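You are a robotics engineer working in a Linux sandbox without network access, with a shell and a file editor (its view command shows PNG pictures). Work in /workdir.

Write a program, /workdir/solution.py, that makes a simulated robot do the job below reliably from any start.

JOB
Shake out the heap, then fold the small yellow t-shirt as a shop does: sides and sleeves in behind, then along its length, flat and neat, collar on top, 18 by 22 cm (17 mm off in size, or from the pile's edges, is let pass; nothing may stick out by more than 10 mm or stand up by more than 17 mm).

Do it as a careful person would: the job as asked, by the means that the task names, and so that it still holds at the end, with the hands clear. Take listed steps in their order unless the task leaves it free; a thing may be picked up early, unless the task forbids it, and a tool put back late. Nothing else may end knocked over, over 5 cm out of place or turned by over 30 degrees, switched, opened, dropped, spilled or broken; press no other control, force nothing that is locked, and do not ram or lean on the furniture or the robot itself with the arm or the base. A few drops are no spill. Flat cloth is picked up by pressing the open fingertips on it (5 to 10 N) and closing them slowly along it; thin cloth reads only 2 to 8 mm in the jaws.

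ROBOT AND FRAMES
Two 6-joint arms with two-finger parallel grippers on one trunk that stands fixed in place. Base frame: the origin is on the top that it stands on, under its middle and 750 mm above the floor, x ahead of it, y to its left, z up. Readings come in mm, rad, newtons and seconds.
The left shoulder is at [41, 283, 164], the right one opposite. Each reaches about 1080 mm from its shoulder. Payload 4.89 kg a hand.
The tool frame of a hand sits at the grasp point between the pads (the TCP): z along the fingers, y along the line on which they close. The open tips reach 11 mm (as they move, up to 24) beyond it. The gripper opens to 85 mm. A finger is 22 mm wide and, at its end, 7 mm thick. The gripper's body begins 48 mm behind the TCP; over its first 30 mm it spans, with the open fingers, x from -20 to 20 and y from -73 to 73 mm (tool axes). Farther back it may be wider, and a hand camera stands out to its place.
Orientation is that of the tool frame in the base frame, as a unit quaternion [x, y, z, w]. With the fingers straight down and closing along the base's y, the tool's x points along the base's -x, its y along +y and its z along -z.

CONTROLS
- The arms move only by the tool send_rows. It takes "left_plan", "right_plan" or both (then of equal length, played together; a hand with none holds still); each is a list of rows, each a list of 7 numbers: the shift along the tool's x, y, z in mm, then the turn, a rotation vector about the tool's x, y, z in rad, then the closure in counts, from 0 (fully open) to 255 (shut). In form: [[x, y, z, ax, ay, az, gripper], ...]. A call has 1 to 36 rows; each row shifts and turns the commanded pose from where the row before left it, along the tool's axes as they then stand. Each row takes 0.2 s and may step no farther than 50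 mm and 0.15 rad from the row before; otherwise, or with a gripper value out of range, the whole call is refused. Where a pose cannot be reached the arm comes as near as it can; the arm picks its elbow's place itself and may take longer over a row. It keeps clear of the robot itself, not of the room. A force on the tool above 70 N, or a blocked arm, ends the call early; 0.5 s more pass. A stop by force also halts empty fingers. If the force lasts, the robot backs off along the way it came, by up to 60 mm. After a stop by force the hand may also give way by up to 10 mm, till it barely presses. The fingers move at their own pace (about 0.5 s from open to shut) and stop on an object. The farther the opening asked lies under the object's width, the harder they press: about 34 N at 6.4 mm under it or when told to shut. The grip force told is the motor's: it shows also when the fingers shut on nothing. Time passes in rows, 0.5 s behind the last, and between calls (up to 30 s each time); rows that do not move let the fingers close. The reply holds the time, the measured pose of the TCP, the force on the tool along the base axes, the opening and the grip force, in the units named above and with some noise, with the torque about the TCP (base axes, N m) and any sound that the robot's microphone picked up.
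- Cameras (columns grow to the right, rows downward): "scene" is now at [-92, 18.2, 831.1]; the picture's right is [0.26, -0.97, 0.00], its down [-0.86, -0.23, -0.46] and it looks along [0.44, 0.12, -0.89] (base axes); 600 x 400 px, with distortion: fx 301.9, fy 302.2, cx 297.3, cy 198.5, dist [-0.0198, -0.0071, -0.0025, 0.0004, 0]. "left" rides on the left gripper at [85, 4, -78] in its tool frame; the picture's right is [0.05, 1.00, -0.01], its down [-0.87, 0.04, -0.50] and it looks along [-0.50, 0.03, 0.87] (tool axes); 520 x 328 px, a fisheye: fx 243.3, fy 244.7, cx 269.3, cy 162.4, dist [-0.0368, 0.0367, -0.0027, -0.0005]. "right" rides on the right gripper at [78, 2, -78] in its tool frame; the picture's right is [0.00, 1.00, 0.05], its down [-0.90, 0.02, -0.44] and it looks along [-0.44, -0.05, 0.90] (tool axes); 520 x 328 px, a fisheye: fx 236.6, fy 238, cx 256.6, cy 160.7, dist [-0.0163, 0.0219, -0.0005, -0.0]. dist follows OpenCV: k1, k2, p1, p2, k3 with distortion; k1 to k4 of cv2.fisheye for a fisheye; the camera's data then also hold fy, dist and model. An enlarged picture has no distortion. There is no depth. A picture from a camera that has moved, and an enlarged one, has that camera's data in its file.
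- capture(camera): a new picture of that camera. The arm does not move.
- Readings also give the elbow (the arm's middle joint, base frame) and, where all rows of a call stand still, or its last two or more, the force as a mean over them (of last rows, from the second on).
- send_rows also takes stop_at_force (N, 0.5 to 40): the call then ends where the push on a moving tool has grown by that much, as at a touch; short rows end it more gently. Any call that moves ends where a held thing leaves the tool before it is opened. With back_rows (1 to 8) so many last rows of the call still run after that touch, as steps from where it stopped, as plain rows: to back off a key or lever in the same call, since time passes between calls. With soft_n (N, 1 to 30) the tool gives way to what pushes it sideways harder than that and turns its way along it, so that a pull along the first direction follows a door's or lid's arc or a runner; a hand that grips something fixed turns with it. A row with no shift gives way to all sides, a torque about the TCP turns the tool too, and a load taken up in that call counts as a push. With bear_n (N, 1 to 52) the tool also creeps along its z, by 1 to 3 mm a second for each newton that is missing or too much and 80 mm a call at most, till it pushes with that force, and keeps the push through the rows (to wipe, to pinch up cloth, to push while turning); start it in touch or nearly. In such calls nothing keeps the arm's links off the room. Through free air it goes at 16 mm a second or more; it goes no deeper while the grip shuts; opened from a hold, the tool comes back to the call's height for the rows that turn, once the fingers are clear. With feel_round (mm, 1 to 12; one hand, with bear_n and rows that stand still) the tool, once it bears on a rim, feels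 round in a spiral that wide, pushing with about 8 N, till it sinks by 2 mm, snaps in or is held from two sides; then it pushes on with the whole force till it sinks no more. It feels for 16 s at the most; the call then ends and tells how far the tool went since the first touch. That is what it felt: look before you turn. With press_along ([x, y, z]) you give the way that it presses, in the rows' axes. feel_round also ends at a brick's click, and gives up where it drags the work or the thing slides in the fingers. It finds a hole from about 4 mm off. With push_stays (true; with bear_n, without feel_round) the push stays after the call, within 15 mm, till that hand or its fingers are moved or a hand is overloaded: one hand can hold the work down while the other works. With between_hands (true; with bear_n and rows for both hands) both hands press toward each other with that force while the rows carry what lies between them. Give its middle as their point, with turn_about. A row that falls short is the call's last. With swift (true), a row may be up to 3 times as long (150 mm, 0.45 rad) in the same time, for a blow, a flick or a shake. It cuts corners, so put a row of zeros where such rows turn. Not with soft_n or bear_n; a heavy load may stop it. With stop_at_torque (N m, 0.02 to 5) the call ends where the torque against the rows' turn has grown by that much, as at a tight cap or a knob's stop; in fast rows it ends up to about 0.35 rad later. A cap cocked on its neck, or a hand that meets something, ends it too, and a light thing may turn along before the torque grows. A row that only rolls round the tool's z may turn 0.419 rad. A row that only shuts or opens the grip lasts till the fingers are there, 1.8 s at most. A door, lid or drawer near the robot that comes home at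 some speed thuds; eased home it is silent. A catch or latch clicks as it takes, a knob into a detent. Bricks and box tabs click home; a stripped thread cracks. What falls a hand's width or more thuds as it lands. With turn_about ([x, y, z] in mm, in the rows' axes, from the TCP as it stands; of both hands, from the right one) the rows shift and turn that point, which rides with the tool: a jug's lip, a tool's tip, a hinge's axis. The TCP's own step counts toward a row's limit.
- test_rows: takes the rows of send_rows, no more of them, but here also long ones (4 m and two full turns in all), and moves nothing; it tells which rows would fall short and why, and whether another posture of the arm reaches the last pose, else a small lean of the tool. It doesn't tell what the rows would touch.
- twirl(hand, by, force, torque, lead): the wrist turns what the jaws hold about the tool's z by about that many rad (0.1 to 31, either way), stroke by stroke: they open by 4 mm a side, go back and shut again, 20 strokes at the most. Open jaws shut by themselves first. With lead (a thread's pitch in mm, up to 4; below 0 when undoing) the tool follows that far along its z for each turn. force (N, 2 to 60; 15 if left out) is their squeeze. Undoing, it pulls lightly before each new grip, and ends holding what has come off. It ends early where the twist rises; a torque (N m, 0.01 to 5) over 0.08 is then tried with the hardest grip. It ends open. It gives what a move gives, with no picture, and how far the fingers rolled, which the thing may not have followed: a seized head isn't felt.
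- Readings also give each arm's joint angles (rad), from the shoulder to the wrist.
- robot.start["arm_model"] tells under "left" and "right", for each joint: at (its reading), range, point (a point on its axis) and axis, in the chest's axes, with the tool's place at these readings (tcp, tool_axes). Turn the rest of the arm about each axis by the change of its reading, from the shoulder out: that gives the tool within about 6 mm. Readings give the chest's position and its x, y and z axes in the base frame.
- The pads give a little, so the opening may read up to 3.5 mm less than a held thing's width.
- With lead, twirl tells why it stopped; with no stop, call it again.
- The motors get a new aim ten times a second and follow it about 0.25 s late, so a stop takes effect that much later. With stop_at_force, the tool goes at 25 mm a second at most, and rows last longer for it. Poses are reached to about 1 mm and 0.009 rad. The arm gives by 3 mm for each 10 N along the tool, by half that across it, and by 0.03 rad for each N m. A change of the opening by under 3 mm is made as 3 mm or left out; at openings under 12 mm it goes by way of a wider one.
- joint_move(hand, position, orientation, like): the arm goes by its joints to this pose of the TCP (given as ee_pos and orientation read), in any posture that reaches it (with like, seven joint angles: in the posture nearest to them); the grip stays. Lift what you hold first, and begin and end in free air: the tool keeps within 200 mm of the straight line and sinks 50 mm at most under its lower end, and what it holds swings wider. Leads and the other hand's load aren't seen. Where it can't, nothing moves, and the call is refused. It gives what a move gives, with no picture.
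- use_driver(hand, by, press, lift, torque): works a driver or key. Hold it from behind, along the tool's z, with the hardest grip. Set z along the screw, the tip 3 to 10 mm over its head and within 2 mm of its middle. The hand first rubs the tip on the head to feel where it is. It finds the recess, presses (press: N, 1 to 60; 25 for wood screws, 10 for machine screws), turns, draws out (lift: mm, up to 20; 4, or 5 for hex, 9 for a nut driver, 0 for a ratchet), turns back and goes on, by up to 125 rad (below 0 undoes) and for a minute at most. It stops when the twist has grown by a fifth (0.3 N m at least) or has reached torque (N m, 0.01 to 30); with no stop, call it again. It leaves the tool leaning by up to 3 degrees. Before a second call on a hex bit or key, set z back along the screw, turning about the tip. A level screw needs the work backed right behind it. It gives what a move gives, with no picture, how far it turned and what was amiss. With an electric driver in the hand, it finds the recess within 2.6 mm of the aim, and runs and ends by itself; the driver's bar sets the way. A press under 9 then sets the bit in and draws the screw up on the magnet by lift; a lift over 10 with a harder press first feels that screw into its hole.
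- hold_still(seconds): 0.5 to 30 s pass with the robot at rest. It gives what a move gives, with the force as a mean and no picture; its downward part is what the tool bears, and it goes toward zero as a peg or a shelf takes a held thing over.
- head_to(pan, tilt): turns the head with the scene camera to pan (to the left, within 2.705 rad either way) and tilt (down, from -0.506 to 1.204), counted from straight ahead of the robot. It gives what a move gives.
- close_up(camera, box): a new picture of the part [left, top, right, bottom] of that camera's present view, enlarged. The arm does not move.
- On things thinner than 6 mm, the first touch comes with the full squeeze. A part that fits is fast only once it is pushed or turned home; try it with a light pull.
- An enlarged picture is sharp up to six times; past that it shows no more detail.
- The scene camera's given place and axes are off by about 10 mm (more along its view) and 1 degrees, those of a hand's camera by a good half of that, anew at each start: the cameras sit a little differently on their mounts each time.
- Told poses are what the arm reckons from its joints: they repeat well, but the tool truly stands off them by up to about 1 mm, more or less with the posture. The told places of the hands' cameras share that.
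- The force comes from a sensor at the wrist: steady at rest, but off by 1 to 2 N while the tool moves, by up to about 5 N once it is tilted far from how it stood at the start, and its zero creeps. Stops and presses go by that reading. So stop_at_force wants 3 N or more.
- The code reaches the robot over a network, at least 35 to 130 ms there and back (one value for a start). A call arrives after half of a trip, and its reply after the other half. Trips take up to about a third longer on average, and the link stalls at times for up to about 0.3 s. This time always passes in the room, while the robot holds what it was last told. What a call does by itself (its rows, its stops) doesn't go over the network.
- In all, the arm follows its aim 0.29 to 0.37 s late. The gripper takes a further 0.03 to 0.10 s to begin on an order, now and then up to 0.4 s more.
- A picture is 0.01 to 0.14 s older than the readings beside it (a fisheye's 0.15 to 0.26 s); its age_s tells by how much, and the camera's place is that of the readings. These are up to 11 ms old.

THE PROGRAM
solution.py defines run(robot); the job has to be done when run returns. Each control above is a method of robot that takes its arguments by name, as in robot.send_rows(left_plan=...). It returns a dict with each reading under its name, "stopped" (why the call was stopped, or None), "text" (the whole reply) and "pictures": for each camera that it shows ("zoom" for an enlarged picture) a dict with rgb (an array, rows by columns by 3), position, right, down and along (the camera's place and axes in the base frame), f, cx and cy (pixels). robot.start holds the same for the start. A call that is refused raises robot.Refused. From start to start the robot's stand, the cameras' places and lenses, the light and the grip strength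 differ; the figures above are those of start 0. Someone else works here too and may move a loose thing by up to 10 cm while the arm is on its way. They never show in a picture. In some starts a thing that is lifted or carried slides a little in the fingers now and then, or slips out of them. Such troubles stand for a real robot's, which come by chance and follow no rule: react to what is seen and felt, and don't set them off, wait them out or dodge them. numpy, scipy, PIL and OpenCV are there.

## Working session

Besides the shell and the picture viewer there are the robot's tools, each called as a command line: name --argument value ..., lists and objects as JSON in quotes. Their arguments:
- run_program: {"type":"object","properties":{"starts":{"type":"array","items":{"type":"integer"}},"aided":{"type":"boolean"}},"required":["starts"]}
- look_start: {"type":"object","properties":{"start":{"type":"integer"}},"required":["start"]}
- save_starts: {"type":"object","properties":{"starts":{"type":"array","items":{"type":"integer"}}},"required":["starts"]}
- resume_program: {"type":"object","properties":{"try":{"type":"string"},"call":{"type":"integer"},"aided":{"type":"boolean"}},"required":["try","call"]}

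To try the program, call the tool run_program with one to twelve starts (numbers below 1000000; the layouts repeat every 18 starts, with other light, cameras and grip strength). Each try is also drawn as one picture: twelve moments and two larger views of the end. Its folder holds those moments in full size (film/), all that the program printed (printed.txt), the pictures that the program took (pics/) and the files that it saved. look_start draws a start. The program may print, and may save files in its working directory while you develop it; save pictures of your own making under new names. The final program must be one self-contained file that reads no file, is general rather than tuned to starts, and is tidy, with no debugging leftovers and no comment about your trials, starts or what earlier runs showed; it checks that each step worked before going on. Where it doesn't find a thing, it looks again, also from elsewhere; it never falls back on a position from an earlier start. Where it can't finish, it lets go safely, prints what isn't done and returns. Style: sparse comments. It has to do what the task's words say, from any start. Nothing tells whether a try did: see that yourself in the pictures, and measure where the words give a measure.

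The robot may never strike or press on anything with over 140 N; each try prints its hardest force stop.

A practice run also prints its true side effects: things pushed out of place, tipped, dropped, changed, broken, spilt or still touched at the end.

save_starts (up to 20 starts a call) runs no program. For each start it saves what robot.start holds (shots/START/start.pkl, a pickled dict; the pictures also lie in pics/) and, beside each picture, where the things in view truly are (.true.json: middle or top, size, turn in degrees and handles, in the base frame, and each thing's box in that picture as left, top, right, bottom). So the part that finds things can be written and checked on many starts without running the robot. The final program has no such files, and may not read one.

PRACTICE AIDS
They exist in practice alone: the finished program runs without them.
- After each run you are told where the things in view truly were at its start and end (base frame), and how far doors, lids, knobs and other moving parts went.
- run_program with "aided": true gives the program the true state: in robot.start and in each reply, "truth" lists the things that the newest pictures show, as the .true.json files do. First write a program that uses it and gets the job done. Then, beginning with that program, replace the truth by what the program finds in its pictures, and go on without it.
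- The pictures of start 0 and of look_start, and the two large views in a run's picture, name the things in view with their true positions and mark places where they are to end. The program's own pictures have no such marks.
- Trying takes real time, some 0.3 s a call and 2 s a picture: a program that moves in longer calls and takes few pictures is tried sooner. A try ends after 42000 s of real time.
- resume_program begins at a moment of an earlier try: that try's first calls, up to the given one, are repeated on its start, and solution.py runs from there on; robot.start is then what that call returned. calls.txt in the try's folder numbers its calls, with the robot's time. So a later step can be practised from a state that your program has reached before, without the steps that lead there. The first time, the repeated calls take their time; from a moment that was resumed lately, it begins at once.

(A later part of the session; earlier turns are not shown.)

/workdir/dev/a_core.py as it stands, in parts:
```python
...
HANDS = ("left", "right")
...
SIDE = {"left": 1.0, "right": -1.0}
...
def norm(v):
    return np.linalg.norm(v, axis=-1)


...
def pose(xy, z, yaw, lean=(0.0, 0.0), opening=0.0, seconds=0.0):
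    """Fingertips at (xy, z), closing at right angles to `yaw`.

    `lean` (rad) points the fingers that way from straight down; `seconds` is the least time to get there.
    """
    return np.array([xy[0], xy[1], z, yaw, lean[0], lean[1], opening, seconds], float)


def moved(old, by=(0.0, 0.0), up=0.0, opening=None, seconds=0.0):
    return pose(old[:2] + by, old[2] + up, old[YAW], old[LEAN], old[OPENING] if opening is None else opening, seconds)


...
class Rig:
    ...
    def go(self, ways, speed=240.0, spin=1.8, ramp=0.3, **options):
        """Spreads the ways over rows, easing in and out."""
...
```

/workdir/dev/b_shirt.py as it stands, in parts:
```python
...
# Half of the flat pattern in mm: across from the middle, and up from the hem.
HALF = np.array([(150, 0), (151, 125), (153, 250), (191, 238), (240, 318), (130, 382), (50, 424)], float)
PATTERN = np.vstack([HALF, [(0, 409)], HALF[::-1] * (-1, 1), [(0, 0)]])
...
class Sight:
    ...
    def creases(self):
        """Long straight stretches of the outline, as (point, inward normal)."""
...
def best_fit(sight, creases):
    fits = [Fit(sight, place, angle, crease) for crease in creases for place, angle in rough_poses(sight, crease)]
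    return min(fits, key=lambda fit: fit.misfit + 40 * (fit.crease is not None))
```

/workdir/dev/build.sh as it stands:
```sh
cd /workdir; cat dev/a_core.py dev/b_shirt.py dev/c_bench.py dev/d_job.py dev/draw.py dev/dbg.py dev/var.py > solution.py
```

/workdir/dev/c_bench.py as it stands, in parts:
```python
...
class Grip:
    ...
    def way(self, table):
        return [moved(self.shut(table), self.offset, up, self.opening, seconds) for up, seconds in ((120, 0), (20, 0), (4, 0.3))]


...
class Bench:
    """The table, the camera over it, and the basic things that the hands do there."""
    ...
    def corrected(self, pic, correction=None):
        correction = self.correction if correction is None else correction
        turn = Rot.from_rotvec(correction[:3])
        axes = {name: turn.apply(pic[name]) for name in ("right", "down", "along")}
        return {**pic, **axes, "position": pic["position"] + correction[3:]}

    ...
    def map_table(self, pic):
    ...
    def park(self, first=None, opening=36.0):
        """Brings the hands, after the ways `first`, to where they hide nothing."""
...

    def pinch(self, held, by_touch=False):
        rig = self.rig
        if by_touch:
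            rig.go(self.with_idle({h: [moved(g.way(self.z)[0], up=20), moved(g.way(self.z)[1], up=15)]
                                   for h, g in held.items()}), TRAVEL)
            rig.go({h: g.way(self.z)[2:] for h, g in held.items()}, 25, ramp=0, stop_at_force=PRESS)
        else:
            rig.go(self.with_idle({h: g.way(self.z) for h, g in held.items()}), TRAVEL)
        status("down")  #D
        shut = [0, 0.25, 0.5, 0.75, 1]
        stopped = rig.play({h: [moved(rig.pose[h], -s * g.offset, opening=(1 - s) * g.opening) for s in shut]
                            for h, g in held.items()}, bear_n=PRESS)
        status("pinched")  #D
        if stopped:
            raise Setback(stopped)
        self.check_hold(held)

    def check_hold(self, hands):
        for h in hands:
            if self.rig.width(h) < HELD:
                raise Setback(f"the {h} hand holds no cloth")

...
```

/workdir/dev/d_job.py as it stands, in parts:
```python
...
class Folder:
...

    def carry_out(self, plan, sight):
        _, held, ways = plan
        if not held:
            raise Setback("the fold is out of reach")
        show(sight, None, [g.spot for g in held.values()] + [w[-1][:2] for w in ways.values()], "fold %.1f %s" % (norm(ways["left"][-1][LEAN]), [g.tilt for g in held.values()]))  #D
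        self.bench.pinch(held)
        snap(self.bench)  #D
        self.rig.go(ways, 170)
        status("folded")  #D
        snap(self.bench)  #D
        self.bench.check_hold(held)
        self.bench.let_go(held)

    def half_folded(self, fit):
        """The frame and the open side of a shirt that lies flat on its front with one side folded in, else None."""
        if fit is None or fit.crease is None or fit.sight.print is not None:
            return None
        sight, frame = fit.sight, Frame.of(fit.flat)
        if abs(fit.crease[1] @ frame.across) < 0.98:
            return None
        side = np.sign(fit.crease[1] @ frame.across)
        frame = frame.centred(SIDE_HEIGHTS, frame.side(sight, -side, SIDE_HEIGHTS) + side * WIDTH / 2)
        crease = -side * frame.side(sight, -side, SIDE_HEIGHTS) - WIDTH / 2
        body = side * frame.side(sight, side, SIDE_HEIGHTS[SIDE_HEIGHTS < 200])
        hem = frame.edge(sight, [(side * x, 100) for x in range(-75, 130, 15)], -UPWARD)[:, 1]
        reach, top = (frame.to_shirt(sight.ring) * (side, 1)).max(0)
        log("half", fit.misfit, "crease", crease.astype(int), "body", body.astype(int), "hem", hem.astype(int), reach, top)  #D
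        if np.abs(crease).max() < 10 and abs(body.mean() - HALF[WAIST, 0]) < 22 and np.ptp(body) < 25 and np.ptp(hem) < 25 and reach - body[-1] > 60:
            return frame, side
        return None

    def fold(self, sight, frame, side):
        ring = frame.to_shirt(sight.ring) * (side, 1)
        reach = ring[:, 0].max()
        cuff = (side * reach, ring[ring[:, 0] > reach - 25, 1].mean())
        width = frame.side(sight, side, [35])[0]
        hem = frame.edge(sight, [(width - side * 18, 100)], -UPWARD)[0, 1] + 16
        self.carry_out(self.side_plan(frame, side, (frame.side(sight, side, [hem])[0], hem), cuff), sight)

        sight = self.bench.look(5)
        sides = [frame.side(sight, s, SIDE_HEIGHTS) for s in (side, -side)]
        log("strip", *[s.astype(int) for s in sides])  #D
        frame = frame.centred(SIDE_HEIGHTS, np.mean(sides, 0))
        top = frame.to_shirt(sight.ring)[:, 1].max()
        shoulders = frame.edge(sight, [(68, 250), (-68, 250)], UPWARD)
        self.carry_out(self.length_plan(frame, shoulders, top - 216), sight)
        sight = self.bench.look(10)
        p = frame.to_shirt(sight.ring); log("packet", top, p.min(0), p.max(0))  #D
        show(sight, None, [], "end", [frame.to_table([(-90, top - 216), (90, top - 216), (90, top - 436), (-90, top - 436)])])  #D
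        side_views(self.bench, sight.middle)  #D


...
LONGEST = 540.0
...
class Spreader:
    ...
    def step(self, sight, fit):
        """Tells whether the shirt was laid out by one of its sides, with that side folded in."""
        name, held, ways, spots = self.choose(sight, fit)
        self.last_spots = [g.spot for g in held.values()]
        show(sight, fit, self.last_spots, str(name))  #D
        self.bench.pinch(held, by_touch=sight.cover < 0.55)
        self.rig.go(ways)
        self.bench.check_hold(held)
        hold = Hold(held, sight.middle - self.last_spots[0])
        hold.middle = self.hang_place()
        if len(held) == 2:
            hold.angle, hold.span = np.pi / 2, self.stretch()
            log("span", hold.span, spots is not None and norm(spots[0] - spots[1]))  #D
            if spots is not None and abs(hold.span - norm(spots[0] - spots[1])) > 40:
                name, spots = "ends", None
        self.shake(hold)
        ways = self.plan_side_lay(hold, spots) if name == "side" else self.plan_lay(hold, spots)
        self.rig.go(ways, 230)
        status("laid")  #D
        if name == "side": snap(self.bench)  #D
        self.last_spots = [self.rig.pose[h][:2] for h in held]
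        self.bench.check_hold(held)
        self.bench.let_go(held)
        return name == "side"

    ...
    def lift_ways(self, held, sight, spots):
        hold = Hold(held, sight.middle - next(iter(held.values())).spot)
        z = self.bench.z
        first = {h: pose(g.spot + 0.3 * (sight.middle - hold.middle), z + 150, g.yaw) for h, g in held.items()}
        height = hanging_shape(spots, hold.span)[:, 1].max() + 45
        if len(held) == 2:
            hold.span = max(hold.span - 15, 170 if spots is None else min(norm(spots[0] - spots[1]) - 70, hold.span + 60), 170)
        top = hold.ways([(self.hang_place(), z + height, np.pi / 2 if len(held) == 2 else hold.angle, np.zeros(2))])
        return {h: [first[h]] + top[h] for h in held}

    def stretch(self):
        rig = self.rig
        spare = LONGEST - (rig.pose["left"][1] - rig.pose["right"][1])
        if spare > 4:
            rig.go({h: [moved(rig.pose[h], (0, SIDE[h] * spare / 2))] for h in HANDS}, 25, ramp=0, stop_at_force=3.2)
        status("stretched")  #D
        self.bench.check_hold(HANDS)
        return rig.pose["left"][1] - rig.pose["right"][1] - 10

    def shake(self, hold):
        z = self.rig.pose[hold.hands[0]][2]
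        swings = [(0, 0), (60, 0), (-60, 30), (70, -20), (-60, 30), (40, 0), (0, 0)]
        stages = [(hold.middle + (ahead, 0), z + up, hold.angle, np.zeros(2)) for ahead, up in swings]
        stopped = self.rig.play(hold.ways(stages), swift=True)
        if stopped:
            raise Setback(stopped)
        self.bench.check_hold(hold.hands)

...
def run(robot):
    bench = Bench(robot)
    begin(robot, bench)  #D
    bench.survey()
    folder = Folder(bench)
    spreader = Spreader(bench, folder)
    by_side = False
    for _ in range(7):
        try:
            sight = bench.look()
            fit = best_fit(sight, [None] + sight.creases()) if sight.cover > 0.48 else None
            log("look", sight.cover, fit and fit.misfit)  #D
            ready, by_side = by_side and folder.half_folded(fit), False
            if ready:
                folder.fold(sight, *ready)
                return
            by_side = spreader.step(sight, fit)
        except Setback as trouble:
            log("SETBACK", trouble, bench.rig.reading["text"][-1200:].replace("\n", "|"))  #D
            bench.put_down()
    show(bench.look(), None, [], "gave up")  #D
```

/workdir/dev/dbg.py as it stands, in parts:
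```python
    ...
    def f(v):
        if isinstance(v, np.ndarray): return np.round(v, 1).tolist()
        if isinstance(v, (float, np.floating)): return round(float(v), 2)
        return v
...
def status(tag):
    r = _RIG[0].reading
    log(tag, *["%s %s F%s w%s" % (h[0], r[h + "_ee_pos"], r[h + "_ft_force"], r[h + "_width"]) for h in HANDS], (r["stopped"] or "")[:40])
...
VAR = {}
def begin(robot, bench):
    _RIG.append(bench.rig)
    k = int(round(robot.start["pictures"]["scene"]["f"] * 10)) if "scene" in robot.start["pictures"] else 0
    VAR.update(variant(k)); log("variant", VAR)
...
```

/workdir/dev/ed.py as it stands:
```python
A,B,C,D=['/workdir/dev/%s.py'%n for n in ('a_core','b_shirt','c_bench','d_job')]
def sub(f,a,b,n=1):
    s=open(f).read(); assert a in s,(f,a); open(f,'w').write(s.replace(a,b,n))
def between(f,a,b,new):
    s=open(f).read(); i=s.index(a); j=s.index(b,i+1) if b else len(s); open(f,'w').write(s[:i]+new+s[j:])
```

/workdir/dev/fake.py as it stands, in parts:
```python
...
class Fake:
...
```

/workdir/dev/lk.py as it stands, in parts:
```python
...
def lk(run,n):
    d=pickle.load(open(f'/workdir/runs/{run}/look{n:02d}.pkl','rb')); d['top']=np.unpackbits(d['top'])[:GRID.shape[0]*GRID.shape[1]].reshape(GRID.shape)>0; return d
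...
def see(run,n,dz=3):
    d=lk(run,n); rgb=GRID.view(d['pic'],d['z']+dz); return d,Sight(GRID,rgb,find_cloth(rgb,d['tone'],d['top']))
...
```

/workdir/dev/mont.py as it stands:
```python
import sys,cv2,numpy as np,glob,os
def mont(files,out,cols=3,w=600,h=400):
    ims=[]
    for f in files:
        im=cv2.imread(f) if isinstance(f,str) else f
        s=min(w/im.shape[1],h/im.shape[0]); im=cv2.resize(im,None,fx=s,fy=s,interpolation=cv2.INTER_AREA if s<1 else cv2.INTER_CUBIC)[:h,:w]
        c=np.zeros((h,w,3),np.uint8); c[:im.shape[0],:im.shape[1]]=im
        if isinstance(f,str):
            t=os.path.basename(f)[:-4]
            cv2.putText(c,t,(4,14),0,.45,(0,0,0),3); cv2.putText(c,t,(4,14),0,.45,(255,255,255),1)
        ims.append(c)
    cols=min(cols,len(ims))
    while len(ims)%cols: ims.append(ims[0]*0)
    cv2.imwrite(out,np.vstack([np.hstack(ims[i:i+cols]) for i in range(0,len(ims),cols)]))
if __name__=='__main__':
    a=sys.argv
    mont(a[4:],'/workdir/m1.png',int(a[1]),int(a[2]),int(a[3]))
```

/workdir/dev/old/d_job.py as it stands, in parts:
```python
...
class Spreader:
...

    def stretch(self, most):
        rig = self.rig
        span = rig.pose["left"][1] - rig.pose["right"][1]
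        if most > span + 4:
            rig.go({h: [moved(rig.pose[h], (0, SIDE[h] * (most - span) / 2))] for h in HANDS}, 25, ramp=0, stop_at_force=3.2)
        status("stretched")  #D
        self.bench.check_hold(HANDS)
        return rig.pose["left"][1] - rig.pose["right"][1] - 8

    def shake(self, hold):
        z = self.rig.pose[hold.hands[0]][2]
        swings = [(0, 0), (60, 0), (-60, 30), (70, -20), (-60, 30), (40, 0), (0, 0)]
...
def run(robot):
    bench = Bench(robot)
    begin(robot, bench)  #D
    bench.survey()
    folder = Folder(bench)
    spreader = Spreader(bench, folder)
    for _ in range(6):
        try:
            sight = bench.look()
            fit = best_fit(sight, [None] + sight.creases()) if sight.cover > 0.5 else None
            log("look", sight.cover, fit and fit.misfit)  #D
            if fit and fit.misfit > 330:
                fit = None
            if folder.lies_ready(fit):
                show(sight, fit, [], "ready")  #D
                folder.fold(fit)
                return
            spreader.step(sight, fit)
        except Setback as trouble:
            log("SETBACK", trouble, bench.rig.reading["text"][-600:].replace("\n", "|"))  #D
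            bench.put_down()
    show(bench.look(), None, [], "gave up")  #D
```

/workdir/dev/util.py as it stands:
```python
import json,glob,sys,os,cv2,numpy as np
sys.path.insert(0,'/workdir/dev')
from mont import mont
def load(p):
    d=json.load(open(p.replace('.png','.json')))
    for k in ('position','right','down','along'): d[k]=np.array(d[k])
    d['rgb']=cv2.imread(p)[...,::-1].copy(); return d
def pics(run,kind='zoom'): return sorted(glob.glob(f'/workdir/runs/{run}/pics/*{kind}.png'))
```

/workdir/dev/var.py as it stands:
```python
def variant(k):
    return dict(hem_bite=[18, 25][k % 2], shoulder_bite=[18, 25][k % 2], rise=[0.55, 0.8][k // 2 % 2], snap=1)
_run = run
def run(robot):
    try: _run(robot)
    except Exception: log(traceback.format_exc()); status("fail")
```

View /workdir/m1.png

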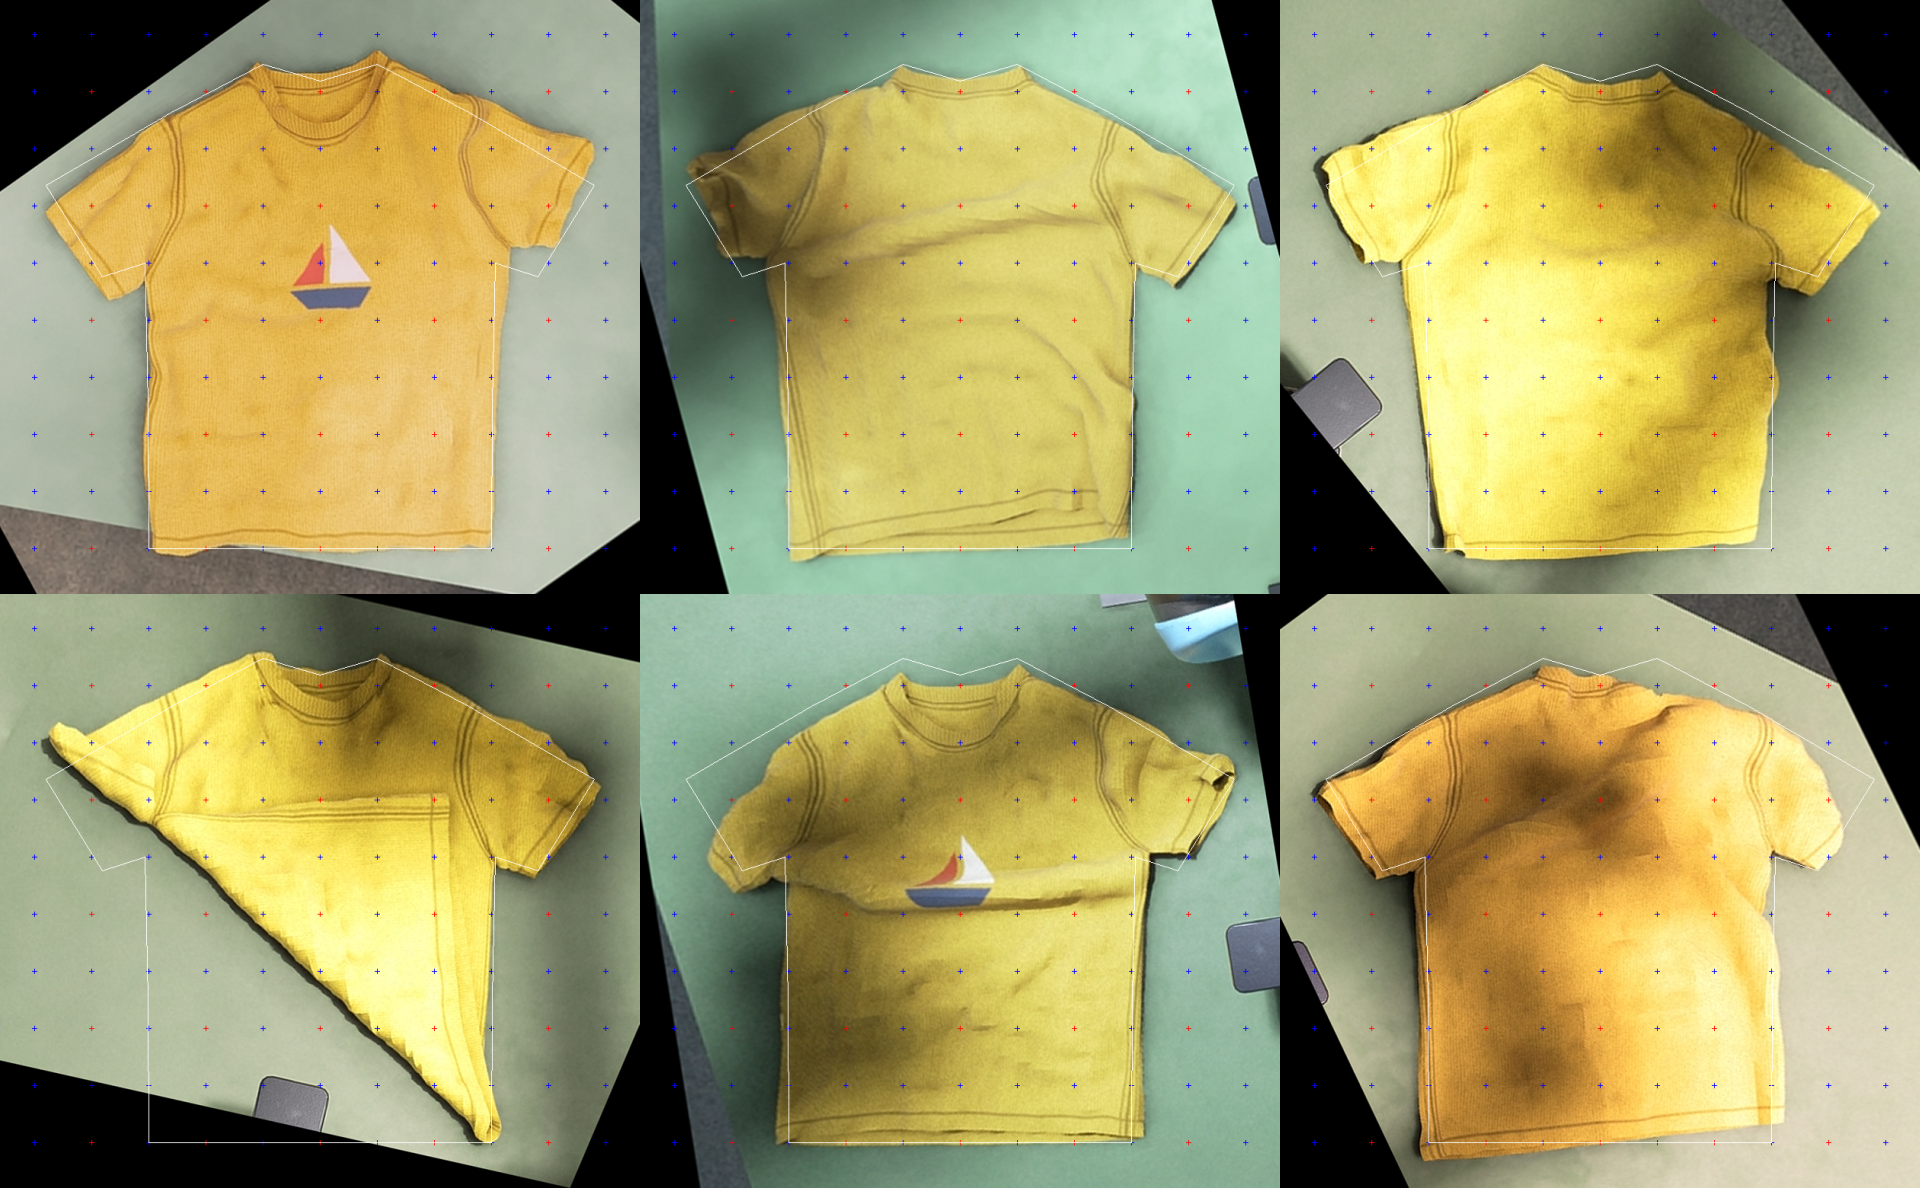

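```bash
cd /workdir; python3 - <<'E'
exec(open('/workdir/dev/ed.py').read())
sub(B,'[(150, 0), (151, 125), (153, 250), (191, 238), (240, 318), (130, 382), (50, 424)]','[(152, 0), (153, 125), (154, 250), (190, 234), (241, 313), (130, 379), (51, 424)]')
sub(C,'((120, 0), (20, 0), (4, 0.3))','((120, 0), (20, 0), (1.5, 0.3))')
sub(C,'shut = [0, 0.25, 0.5, 0.75, 1]','shut = [0, 0, 0, 0.2, 0.4, 0.6, 0.8, 1]')
sub(C,'def pinch(self, held, by_touch=False):','def pinch(self, held, by_touch=False, layers=0.0):')
sub(C,'{h: g.way(self.z) for h, g in held.items()}','{h: g.way(self.z + layers) for h, g in held.items()}')
sub(D,'def carry_out(self, plan, sight):','def carry_out(self, plan, sight, layers=0.0):')
sub(D,'''        self.bench.pinch(held)
''','''        self.bench.pinch(held, layers=layers)
''')
sub(D,'top - 216), sight)','top - 216), sight, 2.5)')
sub(D,'''            hold.angle, hold.span = np.pi / 2, self.stretch()
''','''            hold.angle, hold.span = np.pi / 2, self.stretch(LONGEST if spots is None else norm(spots[0] - spots[1]) + (VAR["extra"] if name in ("side", (0, 4, 1)) else 25))
''')
sub(D,'''abs(hold.span - norm(spots[0] - spots[1])) > 40:''','''hold.span < norm(spots[0] - spots[1]) - 30:''')
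between(D,'    def stretch(self','    def shake(self','''    def stretch(self, most):
        """Draws the hands apart, no farther than the cloth lets them; gives the span to go on with."""
        rig, taut = self.rig, None
        spare = most - (rig.pose["left"][1] - rig.pose["right"][1])
        if spare > 4:
            taut = rig.go({h: [moved(rig.pose[h], (0, SIDE[h] * spare / 2))] for h in HANDS}, 25, ramp=0, stop_at_force=3.2)
        status("stretched")  #D
        self.bench.check_hold(HANDS)
        return rig.pose["left"][1] - rig.pose["right"][1] - 15 if taut else most

''')
sub(D,'''            hold.span = max(hold.span - 15, 170 if spots is None else min(norm(spots[0] - spots[1]) - 70, hold.span + 60), 170)
''','''            hold.span = max(hold.span - 15, 170) if spots is None else min(norm(spots[0] - spots[1]), hold.span + 20)
''')
sub(D,'for _ in range(7):','for _ in range(6):')
sub('/workdir/dev/var.py','snap=1','snap=1, extra=[0, 15][k // 4 % 2]')
E
sh dev/build.sh; cat > /tmp/a.py <<'E'
exec(open('/workdir/dev/lk.py').read())
from fake import Fake
import os; os.chdir('/tmp/f'); os.system('rm -f /tmp/f/*')
run_='010_start0'; d,s=see(run_,4); sc=load(pics(run_,'scene')[1])
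r=Fake(0,[d['pic']]); b=Bench(r); begin(r,b); b.z=d['z']; b.map_table(b.corrected(sc,d['corr'])); b.park(); f=Folder(b)
ready=f.half_folded(best_fit(s,[None]+s.creases())); print(ready)
if ready: f.fold(s,*ready)
print(open('log.txt').read())
E
python3 /tmp/a.py | cut -c1-400
```

```text
None
[  0.0|   0] variant {'hem_bite': 25, 'shoulder_bite': 25, 'rise': 0.8, 'snap': 1, 'extra': 0}
[  1.7|   0] half 130.27 crease [3, 2, 0, -1, 0, 2, 0, -1, -4, -6, -7, -4, 0, 4, 4, 4, 2, 0, 0, 0, -1, -1, 0] body [147, 147, 147, 145, 145, 145, 143, 145, 145, 145, 143, 143] hem [-10, -17, -17, -4, -3, -4, -4, -2, 0, 3, 6, 9, 11, 12] 232.53 404.28
```

```bash
cd /workdir; sed -i 's/np.ptp(hem) < 25/np.ptp(hem) < 40/; s/np.abs(crease).max() < 10/np.abs(crease).max() < 14/' dev/d_job.py; sh dev/build.sh; python3 /tmp/a.py | cut -c1-200 | tail -14
```

```text
[  0.0|   0] variant {'hem_bite': 25, 'shoulder_bite': 25, 'rise': 0.8, 'snap': 1, 'extra': 0}
[  1.7|   0] half 130.27 crease [3, 2, 0, -1, 0, 2, 0, -1, -4, -6, -7, -4, 0, 4, 4, 4, 2, 0, 0, 0, -1, -1, 0] body [147, 147, 147, 145, 145, 145, 143, 145, 145, 145, 143, 143] hem [-10, -17, -17, -4, 
[  1.7|   0] ACT 1 fold 0.7 [0.0, 0.0] [333.4, -203.5] [188.4, 24.7] [391.2, -187.6] [398.6, 82.7]
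[  4.4|   0] down l [171.6, 20.0, 15.4] F[0.4, 0.0, 0.3] w39 r [318.9, -207.5, 15.4] F[0.1, 0.0, -0.2] w34 
[  6.7|   0] pinched l [188.5, 24.7, 15.4] F[0.4, 0.0, 0.3] w4 r [333.4, -203.5, 15.4] F[0.1, 0.0, -0.2] w4 
[  9.8|   0] folded l [413.5, 86.8, 23.1] F[0.4, 0.0, 0.3] w4 r [406.1, -183.5, 23.1] F[0.1, 0.0, -0.2] w4 
[ 12.7|   0] strip [-149, -149, -149, -147, -145, -145, -145, -145, -145, -145, -145, -143, -145, -142, -188, -208, -220, -233, -224, -199, -178, -155, -114] [92, 91, 89, 88, 88, 90, 89, 87, 84, 82, 8
[ 12.7|   0] ACT 2 fold 0.4 [0.2, 0.2] [379.5, 161.9] [258.7, 95.5] [491.3, -152.1] [355.8, -177.0]
[ 15.4|   0] down l [378.9, 177.6, 19.6] F[0.4, 0.0, 0.3] w34 r [249.2, 108.1, 19.6] F[0.1, 0.0, -0.2] w34 
[ 17.7|   0] pinched l [383.9, 163.5, 19.6] F[0.4, 0.0, 0.3] w4 r [254.2, 94.0, 19.6] F[0.1, 0.0, -0.2] w4 
[ 21.6|   0] folded l [498.8, -159.3, 31.2] F[0.4, 0.0, 0.3] w4 r [354.5, -187.3, 31.2] F[0.1, 0.0, -0.2] w4 
[ 24.9|   0] packet 404.85 [-189.6, -19.3] [137.5, 405.0]
[ 24.9|   0] ACT 3 end
```

run_program --starts '[0,3,6,8,9,11]' --aided true

```text
start 0: the program ran to its end; ended at 165 s after 84 calls; force stops 0; side effects: none; picture: runs/011_start0/film.png
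truly, at the start (base frame, mm): small yellow t-shirt middle [333.0, 21.0, 22.0], its own corners (two of the hem, then the upper outer ends) [[409.0, 45.0, -8.0], [341.0, 18.0, -9.0], [262.0, 104.0, -9.0], [405.0, -40.0, -9.0]], the middle of its top edge [247.0, 22.0, -5.0], 21% lying open
truly, at the end (base frame, mm): small yellow t-shirt middle [336.0, -37.0, -4.0], its own corners (two of the hem, then the upper outer ends) [[320.0, -288.0, -5.0], [170.0, -169.0, 7.0], [396.0, 45.0, 15.0], [572.0, -60.0, 2.0]], the middle of its top edge [410.0, 142.0, -7.0], 76% lying open

start 3: the program ran to its end; ended at 163 s after 82 calls; force stops 0; side effects: none; picture: runs/011_start3/film.png
truly, at the start (base frame, mm): small yellow t-shirt middle [361.0, -33.0, 29.0], its own corners (two of the hem, then the upper outer ends) [[410.0, -25.0, -1.0], [398.0, -14.0, -1.0], [306.0, 44.0, -1.0], [446.0, -38.0, -1.0]], the middle of its top edge [346.0, -34.0, 3.0], 18% lying open
truly, at the end (base frame, mm): small yellow t-shirt middle [358.0, -3.0, 5.0], its own corners (two of the hem, then the upper outer ends) [[191.0, 141.0, -1.0], [370.0, 234.0, 2.0], [322.0, -72.0, 31.0], [235.0, -143.0, -1.0]], the middle of its top edge [476.0, -168.0, 1.0], 69% lying open

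start 6: the program ran to its end; ended at 166 s after 79 calls; force stops 0; side effects: none; picture: runs/011_start6/film.png
truly, at the start (base frame, mm): small yellow t-shirt middle [352.0, 19.0, 24.0], its own corners (two of the hem, then the upper outer ends) [[292.0, -31.0, -6.0], [344.0, 19.0, -6.0], [451.0, -30.0, -7.0], [263.0, 49.0, -7.0]], the middle of its top edge [433.0, 51.0, -3.0], 20% lying open
truly, at the end (base frame, mm): small yellow t-shirt middle [404.0, -27.0, 0.0], its own corners (two of the hem, then the upper outer ends) [[545.0, -143.0, 21.0], [356.0, -164.0, 11.0], [173.0, -39.0, -6.0], [331.0, 64.0, 9.0]], the middle of its top edge [334.0, 123.0, -6.0], 60% lying open

start 8: the program ran to its end; ended at 164 s after 88 calls; force stops 0; side effects: none; picture: runs/011_start8/film.png
truly, at the start (base frame, mm): small yellow t-shirt middle [402.0, 53.0, 20.0], its own corners (two of the hem, then the upper outer ends) [[395.0, -6.0, -4.0], [418.0, 32.0, 13.0], [480.0, -12.0, -7.0], [273.0, 41.0, -7.0]], the middle of its top edge [456.0, 66.0, -7.0], 21% lying open
truly, at the end (base frame, mm): small yellow t-shirt middle [374.0, 73.0, -3.0], its own corners (two of the hem, then the upper outer ends) [[412.0, -182.0, -7.0], [583.0, -39.0, -1.0], [297.0, 145.0, 7.0], [151.0, 23.0, -7.0]], the middle of its top edge [279.0, 247.0, -7.0], 78% lying open

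start 9: the program ran to its end; ended at 130 s after 75 calls; force stops 0; side effects: none; picture: runs/011_start9/film.png
truly, at the start (base frame, mm): small yellow t-shirt middle [420.0, 11.0, 25.0], its own corners (two of the hem, then the upper outer ends) [[497.0, 19.0, -3.0], [438.0, 34.0, -3.0], [376.0, 88.0, -3.0], [469.0, -80.0, -4.0]], the middle of its top edge [327.0, 19.0, 1.0], 21% lying open
truly, at the end (base frame, mm): small yellow t-shirt middle [447.0, 32.0, 11.0], its own corners (two of the hem, then the upper outer ends) [[558.0, 81.0, -1.0], [574.0, -17.0, 2.0], [442.0, 37.0, 9.0], [393.0, 24.0, 14.0]], the middle of its top edge [509.0, 50.0, 21.0], 29% lying open

start 11: the program ran to its end; ended at 166 s after 82 calls; force stops 0; side effects: none; picture: runs/011_start11/film.png
truly, at the start (base frame, mm): small yellow t-shirt middle [307.0, 24.0, 23.0], its own corners (two of the hem, then the upper outer ends) [[380.0, -1.0, -5.0], [340.0, 43.0, -5.0], [305.0, 100.0, -6.0], [327.0, -75.0, -6.0]], the middle of its top edge [230.0, 68.0, -4.0], 20% lying open
truly, at the end (base frame, mm): small yellow t-shirt middle [416.0, 237.0, 0.0], its own corners (two of the hem, then the upper outer ends) [[200.0, 53.0, -1.0], [487.0, 7.0, 5.0], [647.0, 305.0, 6.0], [451.0, 264.0, -6.0]], the middle of its top edge [435.0, 441.0, -5.0], 78% lying open
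```

```bash
cd /workdir; for s in 0 3 6 8 9 11; do echo == $s; grep -e variant -e SETB -e Error -e front -e half -e span -e File -e strip -e packet runs/011_start$s/log.txt | sed 's/, /,/g' | cut -c1-290; done; python3 dev/mont.py 7 274 274 runs/011_start{0,6,8,11,3,9}/v*.jpg
```

```text
== 0
[  0.0|   0] variant {'hem_bite': 25,'shoulder_bite': 25,'rise': 0.8,'snap': 1,'extra': 0}
[ 55.6| 457] span 487.37 False
[ 76.7| 675] span 304.8 304.8
[ 78.7| 702] front 0
[ 93.1| 889] half 151.24 crease [-3,0,0,0,0,2,2,2,1,0,-1,-2,-2,-2,-2,-2,-1,-1,-1,3,3,0,-7] body [163,163,162,164,164,166,164,164,165,165,165,165] hem [-5,-3,-1,0,0,-1,-2,0,0,0,2,2,3,3] 250.78 434.96
[105.5|1043] strip [-94,-94,-96,-93,-93,-93,-93,-93,-92,-92,-92,-92,-93,-93,-93,-91,-91,-92,-92,-92,-92,-92,-89] [84,86,89,89,89,91,92,93,92,92,91,91,89,90,90,90,90,90,90,90,91,89,85]
[111.7|1113] SETBACK the left hand holds no cloth clock: 111.7|left_ee_pos: [426.7,182.8,15.8]|left_orientation: [0.985,0.138,-0.099,0.013]|left_ft_force: [-0.5,2.5,6.3]|left_moment: [-0.12,0.13,-0.01]|left_width: 0.0|left_gripper_force: 27.6|left_joint angles: [0.209,0.251,0.0,2.211,2.286
[127.7|1293] span 463.57 False
[146.5|1489] span 304.8 304.8
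[148.6|1511] front 1325
== 3
[  0.0|   0] variant {'hem_bite': 25,'shoulder_bite': 25,'rise': 0.8,'snap': 1,'extra': 15}
[ 53.9| 459] span 315.54 300.54
[ 74.9| 652] span 319.8 304.8
[ 77.0| 676] front 1264
[ 89.0| 813] half 170.99 crease [-4,-1,-1,0,0,0,0,0,0,0,1,1,0,0,0,0,-1,0,0,0,0,0,-1] body [122,130,135,138,144,149,153,156,160,163,165,168] hem [-14,-14,-13,-8,-6,-4,0,1,3,6,9,7,14,27] 252.78 431.99
[ 98.5| 914] span 319.8 304.8
[100.5| 946] front 0
[126.2|1235] span 319.8 304.8
[128.4|1261] front 0
[142.3|1397] half 256.07 crease [-1,-1,-1,0,0,0,0,0,-1,-2,0,0,2,3,1,1,4,3,3,1,0,-3,-5] body [148,150,150,149,149,150,148,143,137,150,157,205] hem [-30,-27,-22,-19,-16,-12,-11,1,2,5,13,16,17,22] 258.87 397.52
[151.9|1494] span 424.5 399.5
== 6
[  0.0|   0] variant {'hem_bite': 25,'shoulder_bite': 25,'rise': 0.55,'snap': 1,'extra': 0}
[ 52.7| 471] span 508.3 False
[ 72.7| 664] span 304.8 304.8
[ 74.7| 685] front 0
[ 93.3| 904] half 239.11 crease [-2,-1,-1,0,0,0,-1,0,0,-1,-1,-2,0,2,1,3,6,8,8,6,3,3,-33] body [90,132,172,171,171,170,171,172,173,174,175,177] hem [-35,-46,-52,-47,-6,-2,4,7,12,19,24,29,36,40] 261.56 382.56
[103.7|1039] span 264.47 304.8
[124.4|1285] span 489.02 464.02
[146.7|1537] span 304.8 304.8
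[148.8|1563] front 0
== 8
[  0.0|   0] variant {'hem_bite': 25,'shoulder_bite': 25,'rise': 0.8,'snap': 1,'extra': 15}
[ 51.3| 440] span 319.8 304.8
[ 53.3| 477] front 0
[ 68.3| 635] half 130.0 crease [0,0,-2,0,0,1,4,4,1,0,0,0,-1,-1,-3,-3,-2,1,0,0,1,1,0] body [161,160,162,163,163,163,162,160,157,154,153,151] hem [-20,-19,-21,0,0,0,1,3,7,8,13,17,17,17] 237.1 434.73
[ 80.8| 736] strip [-99,-101,-99,-99,-100,-99,-99,-98,-99,-99,-99,-95,-92,-92,-92,-92,-92,-90,-91,-92,-91,-91,-90] [89,87,86,86,87,87,88,89,89,88,87,86,87,86,86,88,87,88,89,91,94,93,91]
[ 86.0| 779] SETBACK the left hand holds no cloth clock: 86.0|left_ee_pos: [383.6,202.5,18.5]|left_orientation: [0.964,0.265,0.002,-0.002]|left_ft_force: [-0.7,1.7,6.9]|left_moment: [-0.01,-0.01,0.01]|left_width: 0.0|left_gripper_force: 30.0|left_joint angles: [0.244,0.113,0.0,2.438,2.552,
[100.8| 948] span 315.54 300.54
[121.2|1209] span 319.8 304.8
[123.3|1238] front 0
[137.2|1397] half 134.58 crease [0,0,0,0,2,3,0,-1,-2,-5,-4,-2,0,-1,-4,-6,-5,1,0,-1,0,5,7] body [169,169,168,166,163,161,159,157,154,151,148,144] hem [-17,-16,-18,0,1,4,5,7,9,12,14,19,22,23] 225.05 435.82
[147.1|1499] span 319.8 304.8
[149.1|1520] front 934
== 9
[  0.0|   0] variant {'hem_bite': 25,'shoulder_bite': 25,'rise': 0.8,'snap': 1,'extra': 0}
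[ 55.9| 517] span 446.07 False
[ 74.9| 708] span 304.8 304.8
[ 77.0| 732] front 0
[ 96.1| 946] half 173.27 crease [-4,-2,-3,-1,-1,0,1,1,3,2,2,2,1,3,3,1,0,0,0,-2,-4,-5,-5] body [169,169,168,166,162,159,153,149,153,158,160,160] hem [-8,-4,2,1,1,1,-1,-1,-1,0,1,1,3,4] 249.52 426.95
[108.6|1102] strip [96,97,97,97,97,96,94,94,93,93,93,93,94,92,91,91,89,91,92,90,92,92,91] [-85,-86,-86,-86,-88,-89,-91,-93,-93,-92,-92,-94,-94,-95,-95,-95,-96,-94,-94,-91,-87,-85,-86]
[122.2|1267] packet 429.19 [-102.1,-3.1] [99.6,220.4]
== 11
[  0.0|   0] variant {'hem_bite': 25,'shoulder_bite': 25,'rise': 0.55,'snap': 1,'extra': 0}
[ 53.8| 466] span 468.61 False
[ 74.7| 659] span 304.8 304.8
[ 76.8| 681] front 1214
[100.5| 941] span 304.8 304.8
[102.6| 974] front 0
[117.5|1173] half 244.51 crease [-3,-1,-1,-1,0,1,3,2,1,1,-1,-3,-4,-3,-3,-1,0,1,-1,-1,-1,1,1] body [124,137,143,146,148,150,154,156,160,164,168,171] hem [-20,-22,-23,-24,-25,-26,-21,-16,0,6,-2,8,13,25] 263.48 405.88
[127.1|1279] span 304.8 304.8
[129.2|1311] front 1284
[154.0|1585] span 424.5 399.5
```

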